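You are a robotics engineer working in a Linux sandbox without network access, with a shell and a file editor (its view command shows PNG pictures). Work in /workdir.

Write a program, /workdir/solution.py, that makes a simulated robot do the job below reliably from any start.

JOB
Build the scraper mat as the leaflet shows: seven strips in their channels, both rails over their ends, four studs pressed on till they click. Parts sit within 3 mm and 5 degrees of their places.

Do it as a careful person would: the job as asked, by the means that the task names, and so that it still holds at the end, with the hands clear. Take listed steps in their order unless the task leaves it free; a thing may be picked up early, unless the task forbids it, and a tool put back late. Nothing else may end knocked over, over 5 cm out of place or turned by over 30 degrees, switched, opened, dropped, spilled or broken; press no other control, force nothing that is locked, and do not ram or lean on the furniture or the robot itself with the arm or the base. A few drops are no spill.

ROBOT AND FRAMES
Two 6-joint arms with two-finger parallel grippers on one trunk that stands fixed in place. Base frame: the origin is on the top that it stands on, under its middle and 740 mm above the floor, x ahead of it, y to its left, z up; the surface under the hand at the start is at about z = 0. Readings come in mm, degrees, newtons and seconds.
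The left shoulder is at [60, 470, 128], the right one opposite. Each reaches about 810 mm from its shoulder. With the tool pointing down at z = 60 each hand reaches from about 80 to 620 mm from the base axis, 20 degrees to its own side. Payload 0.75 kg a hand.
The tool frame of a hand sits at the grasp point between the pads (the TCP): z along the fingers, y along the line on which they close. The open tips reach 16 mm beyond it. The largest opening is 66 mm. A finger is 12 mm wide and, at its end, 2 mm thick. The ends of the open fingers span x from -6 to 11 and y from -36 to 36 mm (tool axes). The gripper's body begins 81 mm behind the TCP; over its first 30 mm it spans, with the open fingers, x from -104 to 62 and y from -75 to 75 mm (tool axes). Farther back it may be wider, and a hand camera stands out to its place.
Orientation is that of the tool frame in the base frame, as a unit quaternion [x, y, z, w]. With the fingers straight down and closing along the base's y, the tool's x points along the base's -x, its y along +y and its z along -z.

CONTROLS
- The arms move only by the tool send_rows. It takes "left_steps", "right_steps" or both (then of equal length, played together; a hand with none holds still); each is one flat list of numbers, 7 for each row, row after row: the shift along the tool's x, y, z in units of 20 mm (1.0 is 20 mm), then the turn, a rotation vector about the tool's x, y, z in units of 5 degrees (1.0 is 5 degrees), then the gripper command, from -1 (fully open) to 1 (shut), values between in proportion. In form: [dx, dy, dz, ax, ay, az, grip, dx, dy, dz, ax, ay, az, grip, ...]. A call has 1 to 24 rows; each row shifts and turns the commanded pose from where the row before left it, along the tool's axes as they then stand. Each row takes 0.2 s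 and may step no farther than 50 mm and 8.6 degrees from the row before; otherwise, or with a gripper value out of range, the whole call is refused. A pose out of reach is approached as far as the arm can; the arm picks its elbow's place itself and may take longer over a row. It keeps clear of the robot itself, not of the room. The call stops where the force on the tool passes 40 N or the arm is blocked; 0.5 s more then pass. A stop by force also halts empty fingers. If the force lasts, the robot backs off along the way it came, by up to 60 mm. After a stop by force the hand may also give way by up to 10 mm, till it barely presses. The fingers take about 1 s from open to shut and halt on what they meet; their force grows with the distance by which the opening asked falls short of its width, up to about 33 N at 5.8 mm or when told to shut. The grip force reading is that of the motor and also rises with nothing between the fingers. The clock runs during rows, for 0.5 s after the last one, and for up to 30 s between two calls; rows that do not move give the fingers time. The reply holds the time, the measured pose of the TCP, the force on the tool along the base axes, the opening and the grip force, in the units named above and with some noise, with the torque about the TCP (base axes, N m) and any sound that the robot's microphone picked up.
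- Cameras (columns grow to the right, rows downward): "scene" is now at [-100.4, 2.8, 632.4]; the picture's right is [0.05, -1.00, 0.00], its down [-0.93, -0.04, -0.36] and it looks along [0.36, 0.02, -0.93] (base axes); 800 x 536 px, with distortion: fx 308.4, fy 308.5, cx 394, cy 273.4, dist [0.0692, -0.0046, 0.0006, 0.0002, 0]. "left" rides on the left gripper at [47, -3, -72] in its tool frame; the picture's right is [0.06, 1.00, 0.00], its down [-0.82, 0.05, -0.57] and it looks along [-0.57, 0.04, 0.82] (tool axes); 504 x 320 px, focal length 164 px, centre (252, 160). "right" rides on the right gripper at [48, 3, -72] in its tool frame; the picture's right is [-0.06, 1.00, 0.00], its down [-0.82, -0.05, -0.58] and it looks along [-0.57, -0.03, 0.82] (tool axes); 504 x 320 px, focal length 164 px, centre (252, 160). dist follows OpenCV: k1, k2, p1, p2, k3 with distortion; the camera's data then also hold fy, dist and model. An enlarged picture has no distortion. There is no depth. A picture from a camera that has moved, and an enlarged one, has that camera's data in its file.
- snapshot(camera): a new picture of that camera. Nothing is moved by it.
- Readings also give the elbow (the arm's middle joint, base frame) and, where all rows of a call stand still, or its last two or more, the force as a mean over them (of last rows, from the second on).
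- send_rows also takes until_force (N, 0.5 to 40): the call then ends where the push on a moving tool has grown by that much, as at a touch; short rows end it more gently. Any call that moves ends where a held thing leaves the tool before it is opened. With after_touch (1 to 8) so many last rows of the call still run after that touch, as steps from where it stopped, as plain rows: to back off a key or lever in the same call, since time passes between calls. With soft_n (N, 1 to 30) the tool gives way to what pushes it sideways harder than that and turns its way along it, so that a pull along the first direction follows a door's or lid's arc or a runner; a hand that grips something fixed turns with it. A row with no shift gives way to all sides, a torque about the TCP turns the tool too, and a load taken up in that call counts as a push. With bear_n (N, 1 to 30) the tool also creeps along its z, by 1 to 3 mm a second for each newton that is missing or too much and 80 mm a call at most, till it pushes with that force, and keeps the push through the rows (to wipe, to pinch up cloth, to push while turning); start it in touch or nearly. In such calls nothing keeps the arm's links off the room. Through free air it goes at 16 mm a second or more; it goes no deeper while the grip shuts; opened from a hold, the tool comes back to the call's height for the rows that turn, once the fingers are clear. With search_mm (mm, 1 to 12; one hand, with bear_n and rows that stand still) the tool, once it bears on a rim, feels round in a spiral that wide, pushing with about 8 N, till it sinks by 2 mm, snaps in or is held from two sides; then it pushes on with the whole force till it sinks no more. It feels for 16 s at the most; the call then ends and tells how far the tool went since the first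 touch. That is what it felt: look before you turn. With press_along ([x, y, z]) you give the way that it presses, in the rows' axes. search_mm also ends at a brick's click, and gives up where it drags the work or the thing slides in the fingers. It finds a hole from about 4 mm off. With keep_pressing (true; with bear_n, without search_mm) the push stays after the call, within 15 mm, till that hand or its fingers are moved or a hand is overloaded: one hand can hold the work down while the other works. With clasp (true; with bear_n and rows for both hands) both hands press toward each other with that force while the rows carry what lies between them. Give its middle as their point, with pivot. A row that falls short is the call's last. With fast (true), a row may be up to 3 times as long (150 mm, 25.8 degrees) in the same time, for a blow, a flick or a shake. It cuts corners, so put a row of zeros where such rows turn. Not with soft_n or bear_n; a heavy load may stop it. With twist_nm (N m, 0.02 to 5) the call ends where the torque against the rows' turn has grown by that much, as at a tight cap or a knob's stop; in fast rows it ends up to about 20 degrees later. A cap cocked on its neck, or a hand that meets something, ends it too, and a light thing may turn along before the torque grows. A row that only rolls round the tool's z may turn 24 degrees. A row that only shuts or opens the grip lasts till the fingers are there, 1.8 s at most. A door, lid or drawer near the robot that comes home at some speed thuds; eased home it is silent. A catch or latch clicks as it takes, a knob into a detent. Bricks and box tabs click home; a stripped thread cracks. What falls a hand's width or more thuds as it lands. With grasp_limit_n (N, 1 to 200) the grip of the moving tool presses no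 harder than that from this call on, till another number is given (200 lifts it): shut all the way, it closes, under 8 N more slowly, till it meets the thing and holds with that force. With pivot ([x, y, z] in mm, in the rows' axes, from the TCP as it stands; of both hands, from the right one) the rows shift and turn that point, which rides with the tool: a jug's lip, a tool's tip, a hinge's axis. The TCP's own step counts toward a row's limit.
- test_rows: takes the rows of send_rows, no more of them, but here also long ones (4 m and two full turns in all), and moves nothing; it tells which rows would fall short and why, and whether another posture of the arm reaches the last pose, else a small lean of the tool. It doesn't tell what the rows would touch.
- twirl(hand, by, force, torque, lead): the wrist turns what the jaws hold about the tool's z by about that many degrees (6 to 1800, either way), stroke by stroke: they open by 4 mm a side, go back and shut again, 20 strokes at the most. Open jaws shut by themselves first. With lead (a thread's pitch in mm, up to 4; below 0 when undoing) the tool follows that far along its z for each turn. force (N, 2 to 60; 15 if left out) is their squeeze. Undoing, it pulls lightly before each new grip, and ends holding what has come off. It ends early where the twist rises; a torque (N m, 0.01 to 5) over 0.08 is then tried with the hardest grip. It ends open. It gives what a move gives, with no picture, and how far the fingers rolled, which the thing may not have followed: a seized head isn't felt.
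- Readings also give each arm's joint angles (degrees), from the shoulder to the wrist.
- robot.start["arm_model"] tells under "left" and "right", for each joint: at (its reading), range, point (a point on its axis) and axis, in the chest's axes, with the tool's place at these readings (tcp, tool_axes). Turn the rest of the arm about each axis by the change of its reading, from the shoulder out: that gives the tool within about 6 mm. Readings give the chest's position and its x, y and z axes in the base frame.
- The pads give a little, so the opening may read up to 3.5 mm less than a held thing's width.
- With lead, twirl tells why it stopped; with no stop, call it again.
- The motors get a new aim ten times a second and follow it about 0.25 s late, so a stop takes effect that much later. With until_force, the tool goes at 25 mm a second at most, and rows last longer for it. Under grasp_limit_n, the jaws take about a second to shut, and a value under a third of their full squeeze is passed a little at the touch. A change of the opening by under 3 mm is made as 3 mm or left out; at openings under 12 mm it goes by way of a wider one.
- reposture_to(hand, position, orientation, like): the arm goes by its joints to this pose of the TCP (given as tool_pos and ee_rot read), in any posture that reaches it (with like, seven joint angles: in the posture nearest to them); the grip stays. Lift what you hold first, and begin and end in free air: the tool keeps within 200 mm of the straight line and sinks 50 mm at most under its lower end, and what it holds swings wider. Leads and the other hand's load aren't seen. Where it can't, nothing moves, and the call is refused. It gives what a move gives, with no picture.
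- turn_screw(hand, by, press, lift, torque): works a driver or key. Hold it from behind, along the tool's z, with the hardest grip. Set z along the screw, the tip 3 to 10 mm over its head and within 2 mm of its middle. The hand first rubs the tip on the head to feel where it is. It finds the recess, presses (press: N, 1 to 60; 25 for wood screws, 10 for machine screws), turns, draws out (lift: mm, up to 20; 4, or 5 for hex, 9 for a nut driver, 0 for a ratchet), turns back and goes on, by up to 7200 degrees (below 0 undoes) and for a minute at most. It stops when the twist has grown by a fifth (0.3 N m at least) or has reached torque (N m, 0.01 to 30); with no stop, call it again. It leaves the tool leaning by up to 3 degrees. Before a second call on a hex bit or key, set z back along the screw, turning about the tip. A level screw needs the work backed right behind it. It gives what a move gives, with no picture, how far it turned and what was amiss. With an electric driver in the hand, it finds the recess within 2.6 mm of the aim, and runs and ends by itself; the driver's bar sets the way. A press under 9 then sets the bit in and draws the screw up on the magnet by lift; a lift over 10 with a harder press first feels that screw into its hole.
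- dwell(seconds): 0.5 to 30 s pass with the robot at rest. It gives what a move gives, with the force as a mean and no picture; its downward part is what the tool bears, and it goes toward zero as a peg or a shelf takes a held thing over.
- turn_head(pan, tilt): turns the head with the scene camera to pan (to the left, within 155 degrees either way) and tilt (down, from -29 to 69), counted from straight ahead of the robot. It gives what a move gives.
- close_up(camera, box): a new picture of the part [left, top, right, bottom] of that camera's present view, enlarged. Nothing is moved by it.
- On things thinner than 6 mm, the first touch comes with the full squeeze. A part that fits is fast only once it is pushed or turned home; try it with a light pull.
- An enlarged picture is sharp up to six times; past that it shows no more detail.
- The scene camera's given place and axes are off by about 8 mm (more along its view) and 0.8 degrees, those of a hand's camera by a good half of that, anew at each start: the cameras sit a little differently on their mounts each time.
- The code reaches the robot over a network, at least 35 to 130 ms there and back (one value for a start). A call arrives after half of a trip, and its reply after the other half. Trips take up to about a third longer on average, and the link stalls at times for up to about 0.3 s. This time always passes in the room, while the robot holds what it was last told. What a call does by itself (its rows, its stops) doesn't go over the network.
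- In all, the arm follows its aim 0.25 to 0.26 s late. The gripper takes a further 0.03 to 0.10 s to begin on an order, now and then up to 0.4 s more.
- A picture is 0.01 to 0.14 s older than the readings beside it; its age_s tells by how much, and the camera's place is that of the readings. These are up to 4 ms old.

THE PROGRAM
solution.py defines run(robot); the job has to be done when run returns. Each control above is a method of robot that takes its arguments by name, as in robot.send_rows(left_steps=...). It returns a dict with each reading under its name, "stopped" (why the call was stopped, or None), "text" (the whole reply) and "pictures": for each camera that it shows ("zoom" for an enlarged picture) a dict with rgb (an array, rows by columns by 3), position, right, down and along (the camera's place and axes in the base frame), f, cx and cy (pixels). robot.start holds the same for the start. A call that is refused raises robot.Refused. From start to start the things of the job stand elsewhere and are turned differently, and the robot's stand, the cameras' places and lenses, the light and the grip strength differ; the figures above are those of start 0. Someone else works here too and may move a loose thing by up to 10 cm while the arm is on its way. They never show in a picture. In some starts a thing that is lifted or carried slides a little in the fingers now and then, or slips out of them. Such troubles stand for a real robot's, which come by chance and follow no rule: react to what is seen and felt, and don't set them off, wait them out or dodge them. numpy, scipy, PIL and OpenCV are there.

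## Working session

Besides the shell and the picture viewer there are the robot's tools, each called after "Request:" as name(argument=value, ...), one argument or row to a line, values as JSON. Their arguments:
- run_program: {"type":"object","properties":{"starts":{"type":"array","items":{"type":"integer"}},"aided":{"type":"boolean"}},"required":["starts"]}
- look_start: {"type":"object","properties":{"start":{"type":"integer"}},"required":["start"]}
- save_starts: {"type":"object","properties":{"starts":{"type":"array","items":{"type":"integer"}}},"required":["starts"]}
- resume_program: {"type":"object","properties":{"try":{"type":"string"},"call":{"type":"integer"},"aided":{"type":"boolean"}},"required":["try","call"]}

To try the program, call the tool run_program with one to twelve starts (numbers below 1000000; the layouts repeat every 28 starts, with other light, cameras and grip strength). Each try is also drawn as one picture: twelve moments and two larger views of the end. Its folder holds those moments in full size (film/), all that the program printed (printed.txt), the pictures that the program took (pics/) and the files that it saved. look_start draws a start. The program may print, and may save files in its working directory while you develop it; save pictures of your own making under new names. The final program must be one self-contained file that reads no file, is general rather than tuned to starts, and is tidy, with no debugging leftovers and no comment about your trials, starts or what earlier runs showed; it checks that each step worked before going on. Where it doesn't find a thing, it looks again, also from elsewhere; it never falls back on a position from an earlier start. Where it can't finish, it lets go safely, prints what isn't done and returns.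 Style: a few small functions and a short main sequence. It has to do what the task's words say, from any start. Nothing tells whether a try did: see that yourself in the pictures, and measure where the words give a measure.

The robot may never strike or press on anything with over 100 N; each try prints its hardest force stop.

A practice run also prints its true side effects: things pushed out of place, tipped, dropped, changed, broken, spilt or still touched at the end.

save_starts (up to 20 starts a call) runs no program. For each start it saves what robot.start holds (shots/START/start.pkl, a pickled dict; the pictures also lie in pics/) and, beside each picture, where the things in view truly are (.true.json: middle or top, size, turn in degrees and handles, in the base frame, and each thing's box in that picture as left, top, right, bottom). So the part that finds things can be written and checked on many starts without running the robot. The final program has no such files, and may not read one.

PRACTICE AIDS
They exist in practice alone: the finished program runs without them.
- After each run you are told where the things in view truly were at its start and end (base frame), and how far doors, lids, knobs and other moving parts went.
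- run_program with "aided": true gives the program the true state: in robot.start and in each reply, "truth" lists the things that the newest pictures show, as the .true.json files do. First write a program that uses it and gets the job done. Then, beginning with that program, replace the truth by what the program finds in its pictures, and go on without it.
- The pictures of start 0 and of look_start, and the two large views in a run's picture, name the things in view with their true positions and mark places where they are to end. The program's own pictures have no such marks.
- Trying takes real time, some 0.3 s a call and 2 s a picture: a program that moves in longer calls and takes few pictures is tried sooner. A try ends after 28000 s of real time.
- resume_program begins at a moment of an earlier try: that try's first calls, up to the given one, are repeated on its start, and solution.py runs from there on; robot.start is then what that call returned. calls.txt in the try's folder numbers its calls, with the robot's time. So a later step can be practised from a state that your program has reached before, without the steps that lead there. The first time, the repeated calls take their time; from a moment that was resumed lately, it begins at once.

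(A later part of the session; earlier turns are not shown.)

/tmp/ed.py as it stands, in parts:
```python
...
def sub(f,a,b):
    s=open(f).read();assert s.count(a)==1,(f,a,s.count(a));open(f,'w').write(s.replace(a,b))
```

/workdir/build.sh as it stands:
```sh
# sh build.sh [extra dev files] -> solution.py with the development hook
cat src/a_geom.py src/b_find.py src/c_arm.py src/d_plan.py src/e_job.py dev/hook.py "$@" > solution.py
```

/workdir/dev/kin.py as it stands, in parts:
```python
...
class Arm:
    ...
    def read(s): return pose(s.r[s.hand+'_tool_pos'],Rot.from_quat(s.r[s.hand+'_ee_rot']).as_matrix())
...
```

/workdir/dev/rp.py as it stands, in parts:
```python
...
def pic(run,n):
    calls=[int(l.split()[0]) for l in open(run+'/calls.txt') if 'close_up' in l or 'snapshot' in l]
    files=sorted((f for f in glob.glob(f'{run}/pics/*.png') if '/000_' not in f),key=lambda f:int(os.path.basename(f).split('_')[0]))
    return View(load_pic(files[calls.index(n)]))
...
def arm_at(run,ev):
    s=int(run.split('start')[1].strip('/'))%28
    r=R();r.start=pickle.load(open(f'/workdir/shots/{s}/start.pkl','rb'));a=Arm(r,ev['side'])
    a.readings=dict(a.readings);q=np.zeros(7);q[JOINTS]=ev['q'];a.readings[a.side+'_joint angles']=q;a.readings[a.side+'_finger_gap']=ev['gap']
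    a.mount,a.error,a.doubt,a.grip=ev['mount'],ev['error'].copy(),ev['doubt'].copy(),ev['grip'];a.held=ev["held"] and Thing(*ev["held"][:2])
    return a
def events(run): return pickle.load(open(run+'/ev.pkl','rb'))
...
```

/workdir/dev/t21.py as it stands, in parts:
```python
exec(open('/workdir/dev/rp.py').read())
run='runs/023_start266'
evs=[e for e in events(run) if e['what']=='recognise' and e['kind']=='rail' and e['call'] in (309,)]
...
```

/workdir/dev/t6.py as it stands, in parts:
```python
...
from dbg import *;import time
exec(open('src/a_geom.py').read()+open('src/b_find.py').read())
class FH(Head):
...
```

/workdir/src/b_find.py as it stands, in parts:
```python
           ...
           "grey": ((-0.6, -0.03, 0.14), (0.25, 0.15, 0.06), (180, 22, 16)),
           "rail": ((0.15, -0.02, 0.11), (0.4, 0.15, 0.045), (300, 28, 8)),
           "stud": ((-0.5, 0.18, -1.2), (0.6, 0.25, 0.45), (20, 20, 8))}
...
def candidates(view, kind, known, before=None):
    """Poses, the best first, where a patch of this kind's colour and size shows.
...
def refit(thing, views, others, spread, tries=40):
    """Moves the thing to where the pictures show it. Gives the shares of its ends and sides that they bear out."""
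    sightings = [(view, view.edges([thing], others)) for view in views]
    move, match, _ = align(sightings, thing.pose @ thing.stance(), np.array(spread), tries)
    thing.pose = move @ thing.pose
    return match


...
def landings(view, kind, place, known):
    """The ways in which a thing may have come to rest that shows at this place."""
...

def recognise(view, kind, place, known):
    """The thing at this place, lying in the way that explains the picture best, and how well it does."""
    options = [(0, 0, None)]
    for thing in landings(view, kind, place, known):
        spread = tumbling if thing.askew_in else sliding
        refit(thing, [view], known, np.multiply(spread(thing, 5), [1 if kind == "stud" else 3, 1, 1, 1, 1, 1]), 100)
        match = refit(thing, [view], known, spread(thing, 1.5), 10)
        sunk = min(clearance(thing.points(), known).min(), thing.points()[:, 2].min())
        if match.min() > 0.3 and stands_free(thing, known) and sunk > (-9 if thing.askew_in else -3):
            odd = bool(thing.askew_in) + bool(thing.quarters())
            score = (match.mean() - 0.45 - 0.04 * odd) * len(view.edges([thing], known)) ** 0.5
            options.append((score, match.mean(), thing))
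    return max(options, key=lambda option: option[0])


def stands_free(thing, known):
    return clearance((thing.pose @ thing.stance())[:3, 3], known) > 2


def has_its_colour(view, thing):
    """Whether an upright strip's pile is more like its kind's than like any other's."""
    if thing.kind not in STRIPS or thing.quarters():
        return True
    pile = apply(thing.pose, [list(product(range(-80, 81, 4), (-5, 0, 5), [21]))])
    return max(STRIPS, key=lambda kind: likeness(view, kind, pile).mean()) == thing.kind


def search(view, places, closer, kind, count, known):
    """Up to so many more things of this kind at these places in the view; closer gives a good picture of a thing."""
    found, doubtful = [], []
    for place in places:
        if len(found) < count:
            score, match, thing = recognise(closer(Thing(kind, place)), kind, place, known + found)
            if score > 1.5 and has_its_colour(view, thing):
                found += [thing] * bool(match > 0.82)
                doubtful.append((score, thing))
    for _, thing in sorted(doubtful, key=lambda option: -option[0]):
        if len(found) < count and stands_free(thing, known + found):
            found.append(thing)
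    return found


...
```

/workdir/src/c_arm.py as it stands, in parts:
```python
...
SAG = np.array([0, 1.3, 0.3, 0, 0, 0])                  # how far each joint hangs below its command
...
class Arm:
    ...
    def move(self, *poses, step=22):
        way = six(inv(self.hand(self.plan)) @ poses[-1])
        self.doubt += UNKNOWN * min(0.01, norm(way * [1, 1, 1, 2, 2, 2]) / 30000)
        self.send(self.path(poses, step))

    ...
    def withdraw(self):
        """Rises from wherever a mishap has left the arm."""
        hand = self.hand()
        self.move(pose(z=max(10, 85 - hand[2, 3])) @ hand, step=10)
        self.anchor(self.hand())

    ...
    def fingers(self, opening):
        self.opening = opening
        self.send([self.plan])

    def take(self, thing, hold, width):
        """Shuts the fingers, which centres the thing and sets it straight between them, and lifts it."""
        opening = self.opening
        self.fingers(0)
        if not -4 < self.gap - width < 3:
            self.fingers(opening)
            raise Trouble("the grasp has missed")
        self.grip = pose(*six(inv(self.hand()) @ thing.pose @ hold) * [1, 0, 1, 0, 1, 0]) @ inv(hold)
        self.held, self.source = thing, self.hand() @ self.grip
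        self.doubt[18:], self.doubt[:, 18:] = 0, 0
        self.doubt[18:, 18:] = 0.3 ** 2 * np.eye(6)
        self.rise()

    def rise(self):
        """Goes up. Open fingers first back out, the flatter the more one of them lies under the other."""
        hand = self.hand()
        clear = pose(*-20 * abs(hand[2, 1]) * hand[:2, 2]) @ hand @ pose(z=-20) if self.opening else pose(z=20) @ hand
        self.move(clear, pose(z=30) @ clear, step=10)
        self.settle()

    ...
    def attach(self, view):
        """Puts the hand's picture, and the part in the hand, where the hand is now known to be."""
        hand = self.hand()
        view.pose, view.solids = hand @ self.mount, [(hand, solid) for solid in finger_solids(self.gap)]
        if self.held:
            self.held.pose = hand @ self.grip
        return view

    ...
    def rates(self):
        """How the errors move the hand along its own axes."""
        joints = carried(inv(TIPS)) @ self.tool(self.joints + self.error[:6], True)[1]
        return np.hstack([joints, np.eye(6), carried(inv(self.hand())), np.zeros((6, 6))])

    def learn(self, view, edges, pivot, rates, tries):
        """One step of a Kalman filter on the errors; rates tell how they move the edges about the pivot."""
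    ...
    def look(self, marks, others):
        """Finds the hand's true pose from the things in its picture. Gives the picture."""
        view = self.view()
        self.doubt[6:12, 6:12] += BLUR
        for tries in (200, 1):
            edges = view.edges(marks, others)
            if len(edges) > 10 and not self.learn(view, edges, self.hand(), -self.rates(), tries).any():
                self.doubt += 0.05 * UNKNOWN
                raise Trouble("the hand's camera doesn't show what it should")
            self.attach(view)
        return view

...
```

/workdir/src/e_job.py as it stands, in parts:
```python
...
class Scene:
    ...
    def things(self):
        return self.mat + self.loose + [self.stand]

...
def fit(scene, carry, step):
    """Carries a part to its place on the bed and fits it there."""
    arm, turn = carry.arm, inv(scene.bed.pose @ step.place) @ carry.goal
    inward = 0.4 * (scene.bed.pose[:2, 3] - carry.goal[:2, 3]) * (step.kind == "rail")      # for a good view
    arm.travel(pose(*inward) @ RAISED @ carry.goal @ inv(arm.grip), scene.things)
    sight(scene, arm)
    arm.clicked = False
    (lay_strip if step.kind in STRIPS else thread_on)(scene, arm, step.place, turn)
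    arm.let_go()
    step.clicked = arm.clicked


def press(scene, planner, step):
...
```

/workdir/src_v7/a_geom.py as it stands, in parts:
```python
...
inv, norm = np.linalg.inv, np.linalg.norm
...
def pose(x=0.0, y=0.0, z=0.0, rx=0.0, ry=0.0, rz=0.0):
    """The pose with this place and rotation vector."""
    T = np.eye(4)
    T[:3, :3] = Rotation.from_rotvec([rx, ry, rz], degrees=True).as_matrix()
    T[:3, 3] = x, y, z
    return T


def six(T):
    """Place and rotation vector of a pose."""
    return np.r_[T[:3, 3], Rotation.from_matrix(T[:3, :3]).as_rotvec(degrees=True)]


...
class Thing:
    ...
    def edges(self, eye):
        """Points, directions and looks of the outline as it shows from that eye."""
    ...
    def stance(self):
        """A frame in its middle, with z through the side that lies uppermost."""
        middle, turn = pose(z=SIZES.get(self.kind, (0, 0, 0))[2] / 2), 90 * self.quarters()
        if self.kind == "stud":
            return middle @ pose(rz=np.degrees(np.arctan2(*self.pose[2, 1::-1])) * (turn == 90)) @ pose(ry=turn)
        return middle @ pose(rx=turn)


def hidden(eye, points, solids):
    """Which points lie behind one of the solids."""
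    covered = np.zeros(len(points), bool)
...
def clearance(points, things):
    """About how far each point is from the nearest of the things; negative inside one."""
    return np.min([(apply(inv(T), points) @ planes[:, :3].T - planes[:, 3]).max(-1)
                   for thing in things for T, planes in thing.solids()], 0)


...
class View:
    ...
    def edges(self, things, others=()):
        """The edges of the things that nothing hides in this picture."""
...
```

```bash
cd /workdir && python3 - <<'EOF'
exec(open('/tmp/ed.py').read())
B,C,E='src/b_find.py','src/c_arm.py','src/e_job.py'
sub(B,'(0.4, 0.15, 0.045), (300, 28, 8))','(0.4, 0.15, 0.045), (300, 28, 7))')
sub(B,'''def recognise(view, kind, place, known):
    """The thing at this place, lying in the way that explains the picture best, and how well it does."""
    options = [(0, 0, None)]
    for thing in landings(view, kind, place, known):
        spread = tumbling if thing.askew_in else sliding
        refit(thing, [view], known, np.multiply(spread(thing, 5), [1 if kind == "stud" else 3, 1, 1, 1, 1, 1]), 100)
        match = refit(thing, [view], known, spread(thing, 1.5), 10)
''','''def home_in(thing, view, known):
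    """Refits a thing that is only roughly placed. Where its sides match and its ends don't, tries it farther along."""
    spread, start, long = tumbling if thing.askew_in else sliding, thing.pose, thing.kind != "stud"
    for shift in (0, 35, -35):
        thing.pose = start @ pose(shift)
        refit(thing, [view], known, np.multiply(spread(thing, 5), [3 if long else 1, 1, 1, 1, 1, 1]), 100)
        match = refit(thing, [view], known, spread(thing, 1.5), 10)
        if match[0] > 0.3 or match[1] < 0.6 or not long:
            break
    return match


def recognise(view, kind, place, known):
    """The thing at this place, lying in the way that explains the picture best, and how well it does."""
    options = [(0, 0, None)]
    for thing in landings(view, kind, place, known):
        match = home_in(thing, view, known)
''')
sub(B,'''def stands_free(thing, known):
    return clearance((thing.pose @ thing.stance())[:3, 3], known) > 2
''','''def stands_free(thing, known):
    """Whether it is neither inside a known thing nor just another sighting of one."""
    twins = [other for other in known if other.kind == thing.kind]
    return clearance(thing.middle(), known) > 2 and all(norm(thing.middle() - t.middle()) > 18 for t in twins)
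''')
sub('src/a_geom.py','''            return middle @ pose(rz=np.degrees(np.arctan2(*self.pose[2, 1::-1])) * (turn == 90)) @ pose(ry=turn)
        return middle @ pose(rx=turn)
''','''            return middle @ pose(rz=np.degrees(np.arctan2(*self.pose[2, 1::-1])) * (turn == 90)) @ pose(ry=turn)
        return middle @ pose(rx=turn)

    def middle(self):
        return (self.pose @ self.stance())[:3, 3]
''')
sub(B,'if score > 1.5 and has_its_colour(view, thing):','if score > 1.5 and match > 0.68 and has_its_colour(view, thing):')
sub(C,'''        opening = self.opening
        self.fingers(0)
        if not -4 < self.gap - width < 3:
''','''        opening, holding = self.opening, False
        with suppress(Trouble):
            self.fingers(0)
            holding = -4 < self.gap - width < 3
        if not holding:
''')
sub(C,'''        """Rises from wherever a mishap has left the arm."""
        hand = self.hand()
        self.move(pose(z=max(10, 85 - hand[2, 3])) @ hand, step=10)
''','''        """Rises from wherever a mishap or a hard push has left the arm, and starts its commands afresh."""
        hand, self.sag = self.hand(), SAG
        self.move(pose(z=max(10, 85 - hand[2, 3])) @ hand, step=10)
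''')
sub(E,'''        step.clicked = arm.clicked
    arm.rise()
''','''        step.clicked = arm.clicked
    arm.withdraw()
''')
EOF
cat > dev/t23.py <<'EOF'
# first looks of each arm: how often does the fit lock on, by number of tries
exec(open('/workdir/dev/rp.py').read())
import time
runs=sorted(glob.glob('runs/02[0123]_start*'))[int(sys.argv[1])::2]
real=np.random.default_rng
for run in runs:
    E=[e for e in events(run) if e['what']=='look']
    for side in ('left','right'):
        ev=[e for e in E if e['side']==side][:1]
        if not ev: continue
        ev=ev[0];v=pic(run,ev['call']+1);out=[]
        for tries in (200,1000):
            ms=[];t=time.time()
            for seed in range(4):
                np.random.default_rng=lambda s,seed=seed:real(seed)
                a=arm_at(run,ev);a.attach(v);marks=things(ev['marks']);others=marks+things(ev['others'])
                ms.append(a.learn(v,v.edges(marks,others),a.hand(),-a.rates(),tries).mean())
            out.append(ms)
        best=np.max(out)
        print(run[5:],side,'%.2f'%best,*[int((np.array(m)<best-.08).sum()) for m in out],'%.2f s'%((time.time()-t)/4),flush=True)
EOF
(python3 dev/t23.py 0 > /tmp/a.txt &  python3 dev/t23.py 1 > /tmp/b.txt; wait); cat /tmp/a.txt /tmp/b.txt | sort | awk '$4>0||$5>0||$3<0.8{print} {a+=$4;b+=$5;n+=4} END{print a,b,n}'
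```

```text
021_start189 right 0.68 1 0 0.39 s
021_start197 right 0.79 0 0 0.30 s
023_start231 right 0.96 3 2 0.25 s
023_start266 right 0.91 3 1 0.35 s
023_start267 right 0.79 0 0 0.33 s
7 3 376
```

```bash
cd /workdir && cat > dev/t24.py <<'EOF'
exec(open('/workdir/dev/rp.py').read())
import time
real=np.random.default_rng
for run in ('runs/023_start231','runs/023_start266','runs/021_start189'):
    ev=[e for e in events(run) if e['what']=='look' and e['side']=='right'][0];v=pic(run,ev['call']+1)
    for tries in (200,1000,3000):
        ms=[]
        for seed in range(6):
            np.random.default_rng=lambda s,seed=seed:real(seed)
            a=arm_at(run,ev);a.attach(v);marks=things(ev['marks']);others=marks+things(ev['others']);h=a.hand()
            r=a.rates();spread=1.5*np.sqrt(np.diag(r@a.doubt@r.T))+[1,1,1,.3,.3,.3]
            m=a.learn(v,v.edges(marks,others),a.hand(),-a.rates(),tries).mean();ms.append((round(m,2),six(inv(h)@a.hand())))
        print(run[5:],tries,[m[0] for m in ms],max(ms,key=lambda m:m[0])[1],spread)
EOF
python3 dev/t24.py
```

```text
023_start231 200 [np.float64(0.84), np.float64(0.84), np.float64(0.96), np.float64(0.84), np.float64(0.96), np.float64(0.84)] [ 5.18 13.03  1.86 -1.41  0.88  0.57] [33.96 30.61 31.78  5.94  5.61  5.91]
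023_start231 1000 [np.float64(0.84), np.float64(0.96), np.float64(0.84), np.float64(0.96), np.float64(0.96), np.float64(0.96)] [ 5.69 13.24  1.48 -1.26  0.89  0.6 ] [33.96 30.61 31.78  5.94  5.61  5.91]
023_start231 3000 [np.float64(0.96), np.float64(0.96), np.float64(0.96), np.float64(0.96), np.float64(0.96), np.float64(0.96)] [ 5.69 13.24  1.47 -1.26  0.89  0.6 ] [33.96 30.61 31.78  5.94  5.61  5.91]
023_start266 200 [np.float64(0.0), np.float64(0.64), np.float64(0.91), np.float64(0.72), np.float64(0.73), np.float64(0.91)] [-2.83  1.96 -1.    0.65 -1.32 -2.15] [30.8  28.86 23.38  4.55  6.45  6.27]
023_start266 1000 [np.float64(0.91), np.float64(0.91), np.float64(0.91), np.float64(0.72), np.float64(0.91), np.float64(0.91)] [-2.83  1.96 -1.    0.65 -1.32 -2.15] [30.8  28.86 23.38  4.55  6.45  6.27]
023_start266 3000 [np.float64(0.91), np.float64(0.91), np.float64(0.91), np.float64(0.91), np.float64(0.91), np.float64(0.91)] [-2.83  1.96 -1.    0.65 -1.32 -2.15] [30.8  28.86 23.38  4.55  6.45  6.27]
021_start189 200 [np.float64(0.68), np.float64(0.67), np.float64(0.0), np.float64(0.68), np.float64(0.68), np.float64(0.67)] [-1.84 15.54  0.14 -0.66 -3.66 -2.8 ] [31.38 31.14 23.54  5.39  5.51  6.5 ]
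021_start189 1000 [np.float64(0.68), np.float64(0.67), np.float64(0.68), np.float64(0.68), np.float64(0.68), np.float64(0.67)] [-1.84 15.54  0.13 -0.65 -3.66 -2.8 ] [31.38 31.14 23.54  5.39  5.51  6.5 ]
021_start189 3000 [np.float64(0.67), np.float64(0.68), np.float64(0.68), np.float64(0.68), np.float64(0.68), np.float64(0.67)] [-1.97 15.49  0.22 -0.67 -3.65 -2.81] [31.38 31.14 23.54  5.39  5.51  6.5 ]
```

```bash
cd /workdir && python3 - <<'EOF'
exec(open('/tmp/ed.py').read())
sub('src/c_arm.py','        for tries in (200, 1):\n','        for tries in (200 if self.error.any() else 2000, 1):        # the first look searches widely\n')
EOF
cat > dev/t25.py <<'EOF'
# replays the recognitions of one run with the present finder
exec(open('/workdir/dev/rp.py').read())
run,kind=sys.argv[1],sys.argv[2];lo,hi=int(sys.argv[3]),int(sys.argv[4])
for e in events(run):
    if e.get('kind')==kind and lo<=e['call']<=hi and e['what'] in('recognise','candidates'):
        c,p,s=e['view'];v=pic(run,c);v.pose=p;v.solids=s
        if e['what']=='candidates': print(c,'candidates',[six(f)[[0,1,5]].round().tolist() for f in candidates(v,kind,things(e['others']))]);continue
        r=recognise(v,kind,e['place'],things(e['others']))
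        print(c,six(e['place'])[[0,1,5]],'%.1f %.2f'%r[:2],r[2] and six(r[2].pose))
EOF
python3 dev/t25.py runs/023_start266 rail 20 50; cat dev/t6.py | head -40; grep -B22 -m1 "TROUBLE in pick the grasp has missed" runs/023_start267/log.txt | grep -v learn | cut -c1-190 | tail -12
```

```text
20 candidates [[300.0, 568.0, -3.0], [264.0, 572.0, -3.0], [356.0, -356.0, 9.0], [460.0, 840.0, 0.0], [524.0, 756.0, 0.0], [476.0, 756.0, 0.0], [440.0, -848.0, 0.0], [216.0, -796.0, -30.0]]
29 [300. 568.  -3.] 6.8 1.00 [260.92 570.49  -0.    -0.     0.    -3.58]
30 [ 356. -356.    9.] 7.8 1.00 [ 358.7  -354.65   -0.      0.      0.      9.35]
31 [460. 840.   0.] 0.0 0.00 None
32 [528. 752.   0.] 0.0 0.00 None
33 [476. 752.   0.] 0.0 0.00 None
34 [ 436. -848.    0.] 0.0 0.00 None
35 [ 216. -796.  -30.] 0.0 0.00 None
36 [ 744. -340.  -90.] 0.0 0.00 None
47 candidates [[300.0, 568.0, -3.0], [264.0, 572.0, -3.0], [456.0, 840.0, 0.0], [524.0, 756.0, 0.0], [476.0, 756.0, 0.0], [456.0, -844.0, 0.0], [216.0, -796.0, -30.0], [744.0, -340.0, -90.0]]
48 [300. 568.  -3.] 6.8 1.00 [260.88 570.5   -0.    -0.     0.    -3.57]
49 [ 356. -356.    9.] 0.0 0.00 None
import sys;sys.path[:0]=['/workdir/dev','/workdir/src']
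from dbg import *;import time
exec(open('src/a_geom.py').read()+open('src/b_find.py').read())
class FH(Head):
    def view(s,points=None):
        vs=[View(z) for z in D['zooms']+[D['scene']]]
        for v in vs: v.pose=v.given@s.error
        return vs[-1] if points is None else next((v for v in vs if v.shows(points).all()),vs[-1])
for f in sorted(glob.glob('runs/009_*/data.pkl')+glob.glob('runs/010_*/data.pkl'))[int(sys.argv[1])::int(sys.argv[2])]:
    s=int(f.split('start')[1].split('/')[0]);D=pickle.load(open(f,'rb'));LOG=[]
    tl=truth_list(s)
    if s==12: tl[-1]=('bed',345,100,0)
    t0=time.time();h=FH(None);bed=h.find_bed();things=[bed,Thing("robot",pose())];whole=h.view()
    for k,n in dict(leaflet=1,green=1,red=2,brush=2,grey=2,rail=2,stud=4).items(): things+=search(whole,candidates(whole,k,things),h.close_up,k,n,things)
    b=[t for t in tl if t[0]=='bed'][0];W=pose(b[1],b[2])@inv(bed.pose);errs=[]
    for k,x,y,a in tl:
        e=[np.r_[(W@t.pose)[:2,3]-[x,y],(heading(W@t.pose)-a+90)%180-90 if k!='stud' else 0] for t in things if t.kind==k]
        errs.append(min(e,key=norm) if e else np.full(3,99))
    lf=[six(W@t.pose)[[0,1,2,5]] for t in things if t.kind=='leaflet']
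    print(s,len(things),'max',abs(np.array(errs)).max(0),'leaf',lf,'%.1fs'%(time.time()-t0),[(t.kind,t.quarters(),bool(t.askew_in)) for t in things if t.quarters() or t.askew_in],flush=True)
[557] PICK right stud [ 447.8  -35.7   29.3   36.5   19.5 -128.9] q0 askew cost 3.6 hold [  0.    0.   -0.4  -9.4  -9.4 -89.6] goal [449.8 -30.5  21.    0.   -0.  149.6]
[559]   r 29 at [445.1 -35.6  92.7] off [-2.8 -0.1  1.7] [-0.3  0.5 -0.3] dq [ 0.25 -0.32 -0.01 -0.63  0.58  1.29] F [ -8.7 -10.2   0.1] gap 32.0 0.2 t 711.6
[560]   refit stud match 0.92 0.91 moved [ 0.04  0.04 -0.26 -1.16 -0.05 -1.1 ] at [ 449.9  -33.1   24.1   35.7   21.2 -129.6]
[561]   r 3 at [447.6 -40.6  45.1] off [ 0.8 -0.5  0.9] [ 0.2 -0.6  0.2] dq [-0.08 -0.21  0.33  0.38 -0.48 -0.93] F [0.9 1.7 5. ] gap 32.0 0.0 t 713.0
[562]   refit stud match 0.93 0.91 moved [ 0.01 -0.57  0.84  0.02 -0.04  1.43] at [ 449.2  -33.1   24.8   35.8   20.6 -128.3]
[563]   r 4 at [446.6 -35.3  27.4] off [-0.8  0.2 -2.1] [-0.   0.1 -0.1] dq [ 0.09  0.12  0.23  0.22 -0.32 -0.1 ] F [ -8.5 -10.    2.7] gap 32.0 0.1 t 714.8
[564]   r 1 at [448.3 -36.4  35.1] off [ 1.  -0.9  5.6] [ 0.2 -0.1 -0. ] dq [-0.21 -0.58 -0.07 -0.08  0.48  0.1 ] F [ 4.3  3.8 -6.2] gap 32.0 0.1 t 715.7
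[565]   r 2 at [446.8 -36.   25.9] off [-0.6 -0.5 -3.6] [-0.2  0.2  0.1] dq [-0.01  0.32  0.13  0.22 -0.12 -0.3 ] F [0.8 0.2 4.5] gap 32.0 0.1 t 716.7
[566]   r 1 at [446.8 -35.1  29.4] off [-0.6  0.4 -0.1] [ 0.1 -0.2  0.1] dq [ 0.09 -0.08  0.23  0.22 -0.32 -0.3 ] F [ 0.6  1.8 -7.1] gap 32.0 0.2 t 717.4
[567]   r 1 at [447.6 -34.1  32. ] off [0.8 1.  2.6] [ 0.2 -0.  -0.1] dq [ 0.  -0.1 -0.3 -0.1  0.2  0.3] F [ 8.6  6.4 -4.5] gap 0.0 25.4 t 718.6
[568]   r 1 at [447.5 -34.2  32.2] off [0.6 0.9 2.8] [0.1 0.  0. ] dq [ 0.  -0.1 -0.4 -0.3  0.4  0.4] F [ 0.5  0.5 -6.3] gap 31.2 0.2 t 719.8
[568] TROUBLE in pick the grasp has missed
```

```bash
cd /workdir && (python3 dev/t6.py 0 2 > /tmp/a.txt &  python3 dev/t6.py 1 2 > /tmp/b.txt; wait); cat /tmp/a.txt /tmp/b.txt | cut -c1-130; sh build.sh; python3 -c "import ast;ast.parse(open('solution.py').read())"; awk 'length>120' src/*.py
```

```text
0 16 max [1.54 1.02 0.66] leaf [array([486.46,  49.87,   0.  ,  -0.18])] 20.0s []
10 16 max [1.09 1.11 0.46] leaf [array([536.46, 100.44,   0.  ,  -0.53])] 15.5s []
2 16 max [1.36 0.51 0.54] leaf [array([503.03, 123.63,   0.  ,  -0.78])] 16.1s []
4 16 max [1.22 1.06 0.45] leaf [array([516.63, 206.27,   0.  ,   4.86])] 14.7s []
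6 16 max [1.68 1.36 0.47] leaf [array([508.8 ,  71.78,   0.  ,   1.3 ])] 14.7s []
8 16 max [1.23 0.73 0.4 ] leaf [array([519.03, 218.45,   0.  ,  -3.57])] 16.4s []
12 16 max [1.27 0.84 0.54] leaf [array([525.76, 115.08,   0.  ,  -1.09])] 17.9s []
16 16 max [1.24 0.72 0.37] leaf [array([525.04,  78.91,   0.  ,   0.81])] 16.1s []
1 16 max [1.45 1.53 0.36] leaf [array([513.82,  43.35,   0.  ,   2.44])] 19.6s []
11 16 max [1.24 0.69 0.46] leaf [array([536.73,  99.65,   0.  ,   0.06])] 15.7s []
3 16 max [1.12 0.9  0.54] leaf [array([536.41,  49.97,   0.  ,  -0.18])] 16.3s []
5 16 max [1.07 0.97 0.48] leaf [array([512.82, 104.41,   0.  ,  -1.14])] 16.0s []
7 16 max [1.25 1.16 0.56] leaf [array([530.55,  85.28,   0.  ,   0.96])] 15.4s []
9 16 max [1.29 1.25 0.51] leaf [array([500.06,  53.17,   0.  ,  -1.46])] 14.3s []
14 16 max [1.24 0.74 0.56] leaf [array([533.19, 105.41,   0.  ,  -0.43])] 18.5s []
23 16 max [1.32 1.05 0.47] leaf [array([510.11, 159.25,   0.  ,   2.1 ])] 15.6s []
```

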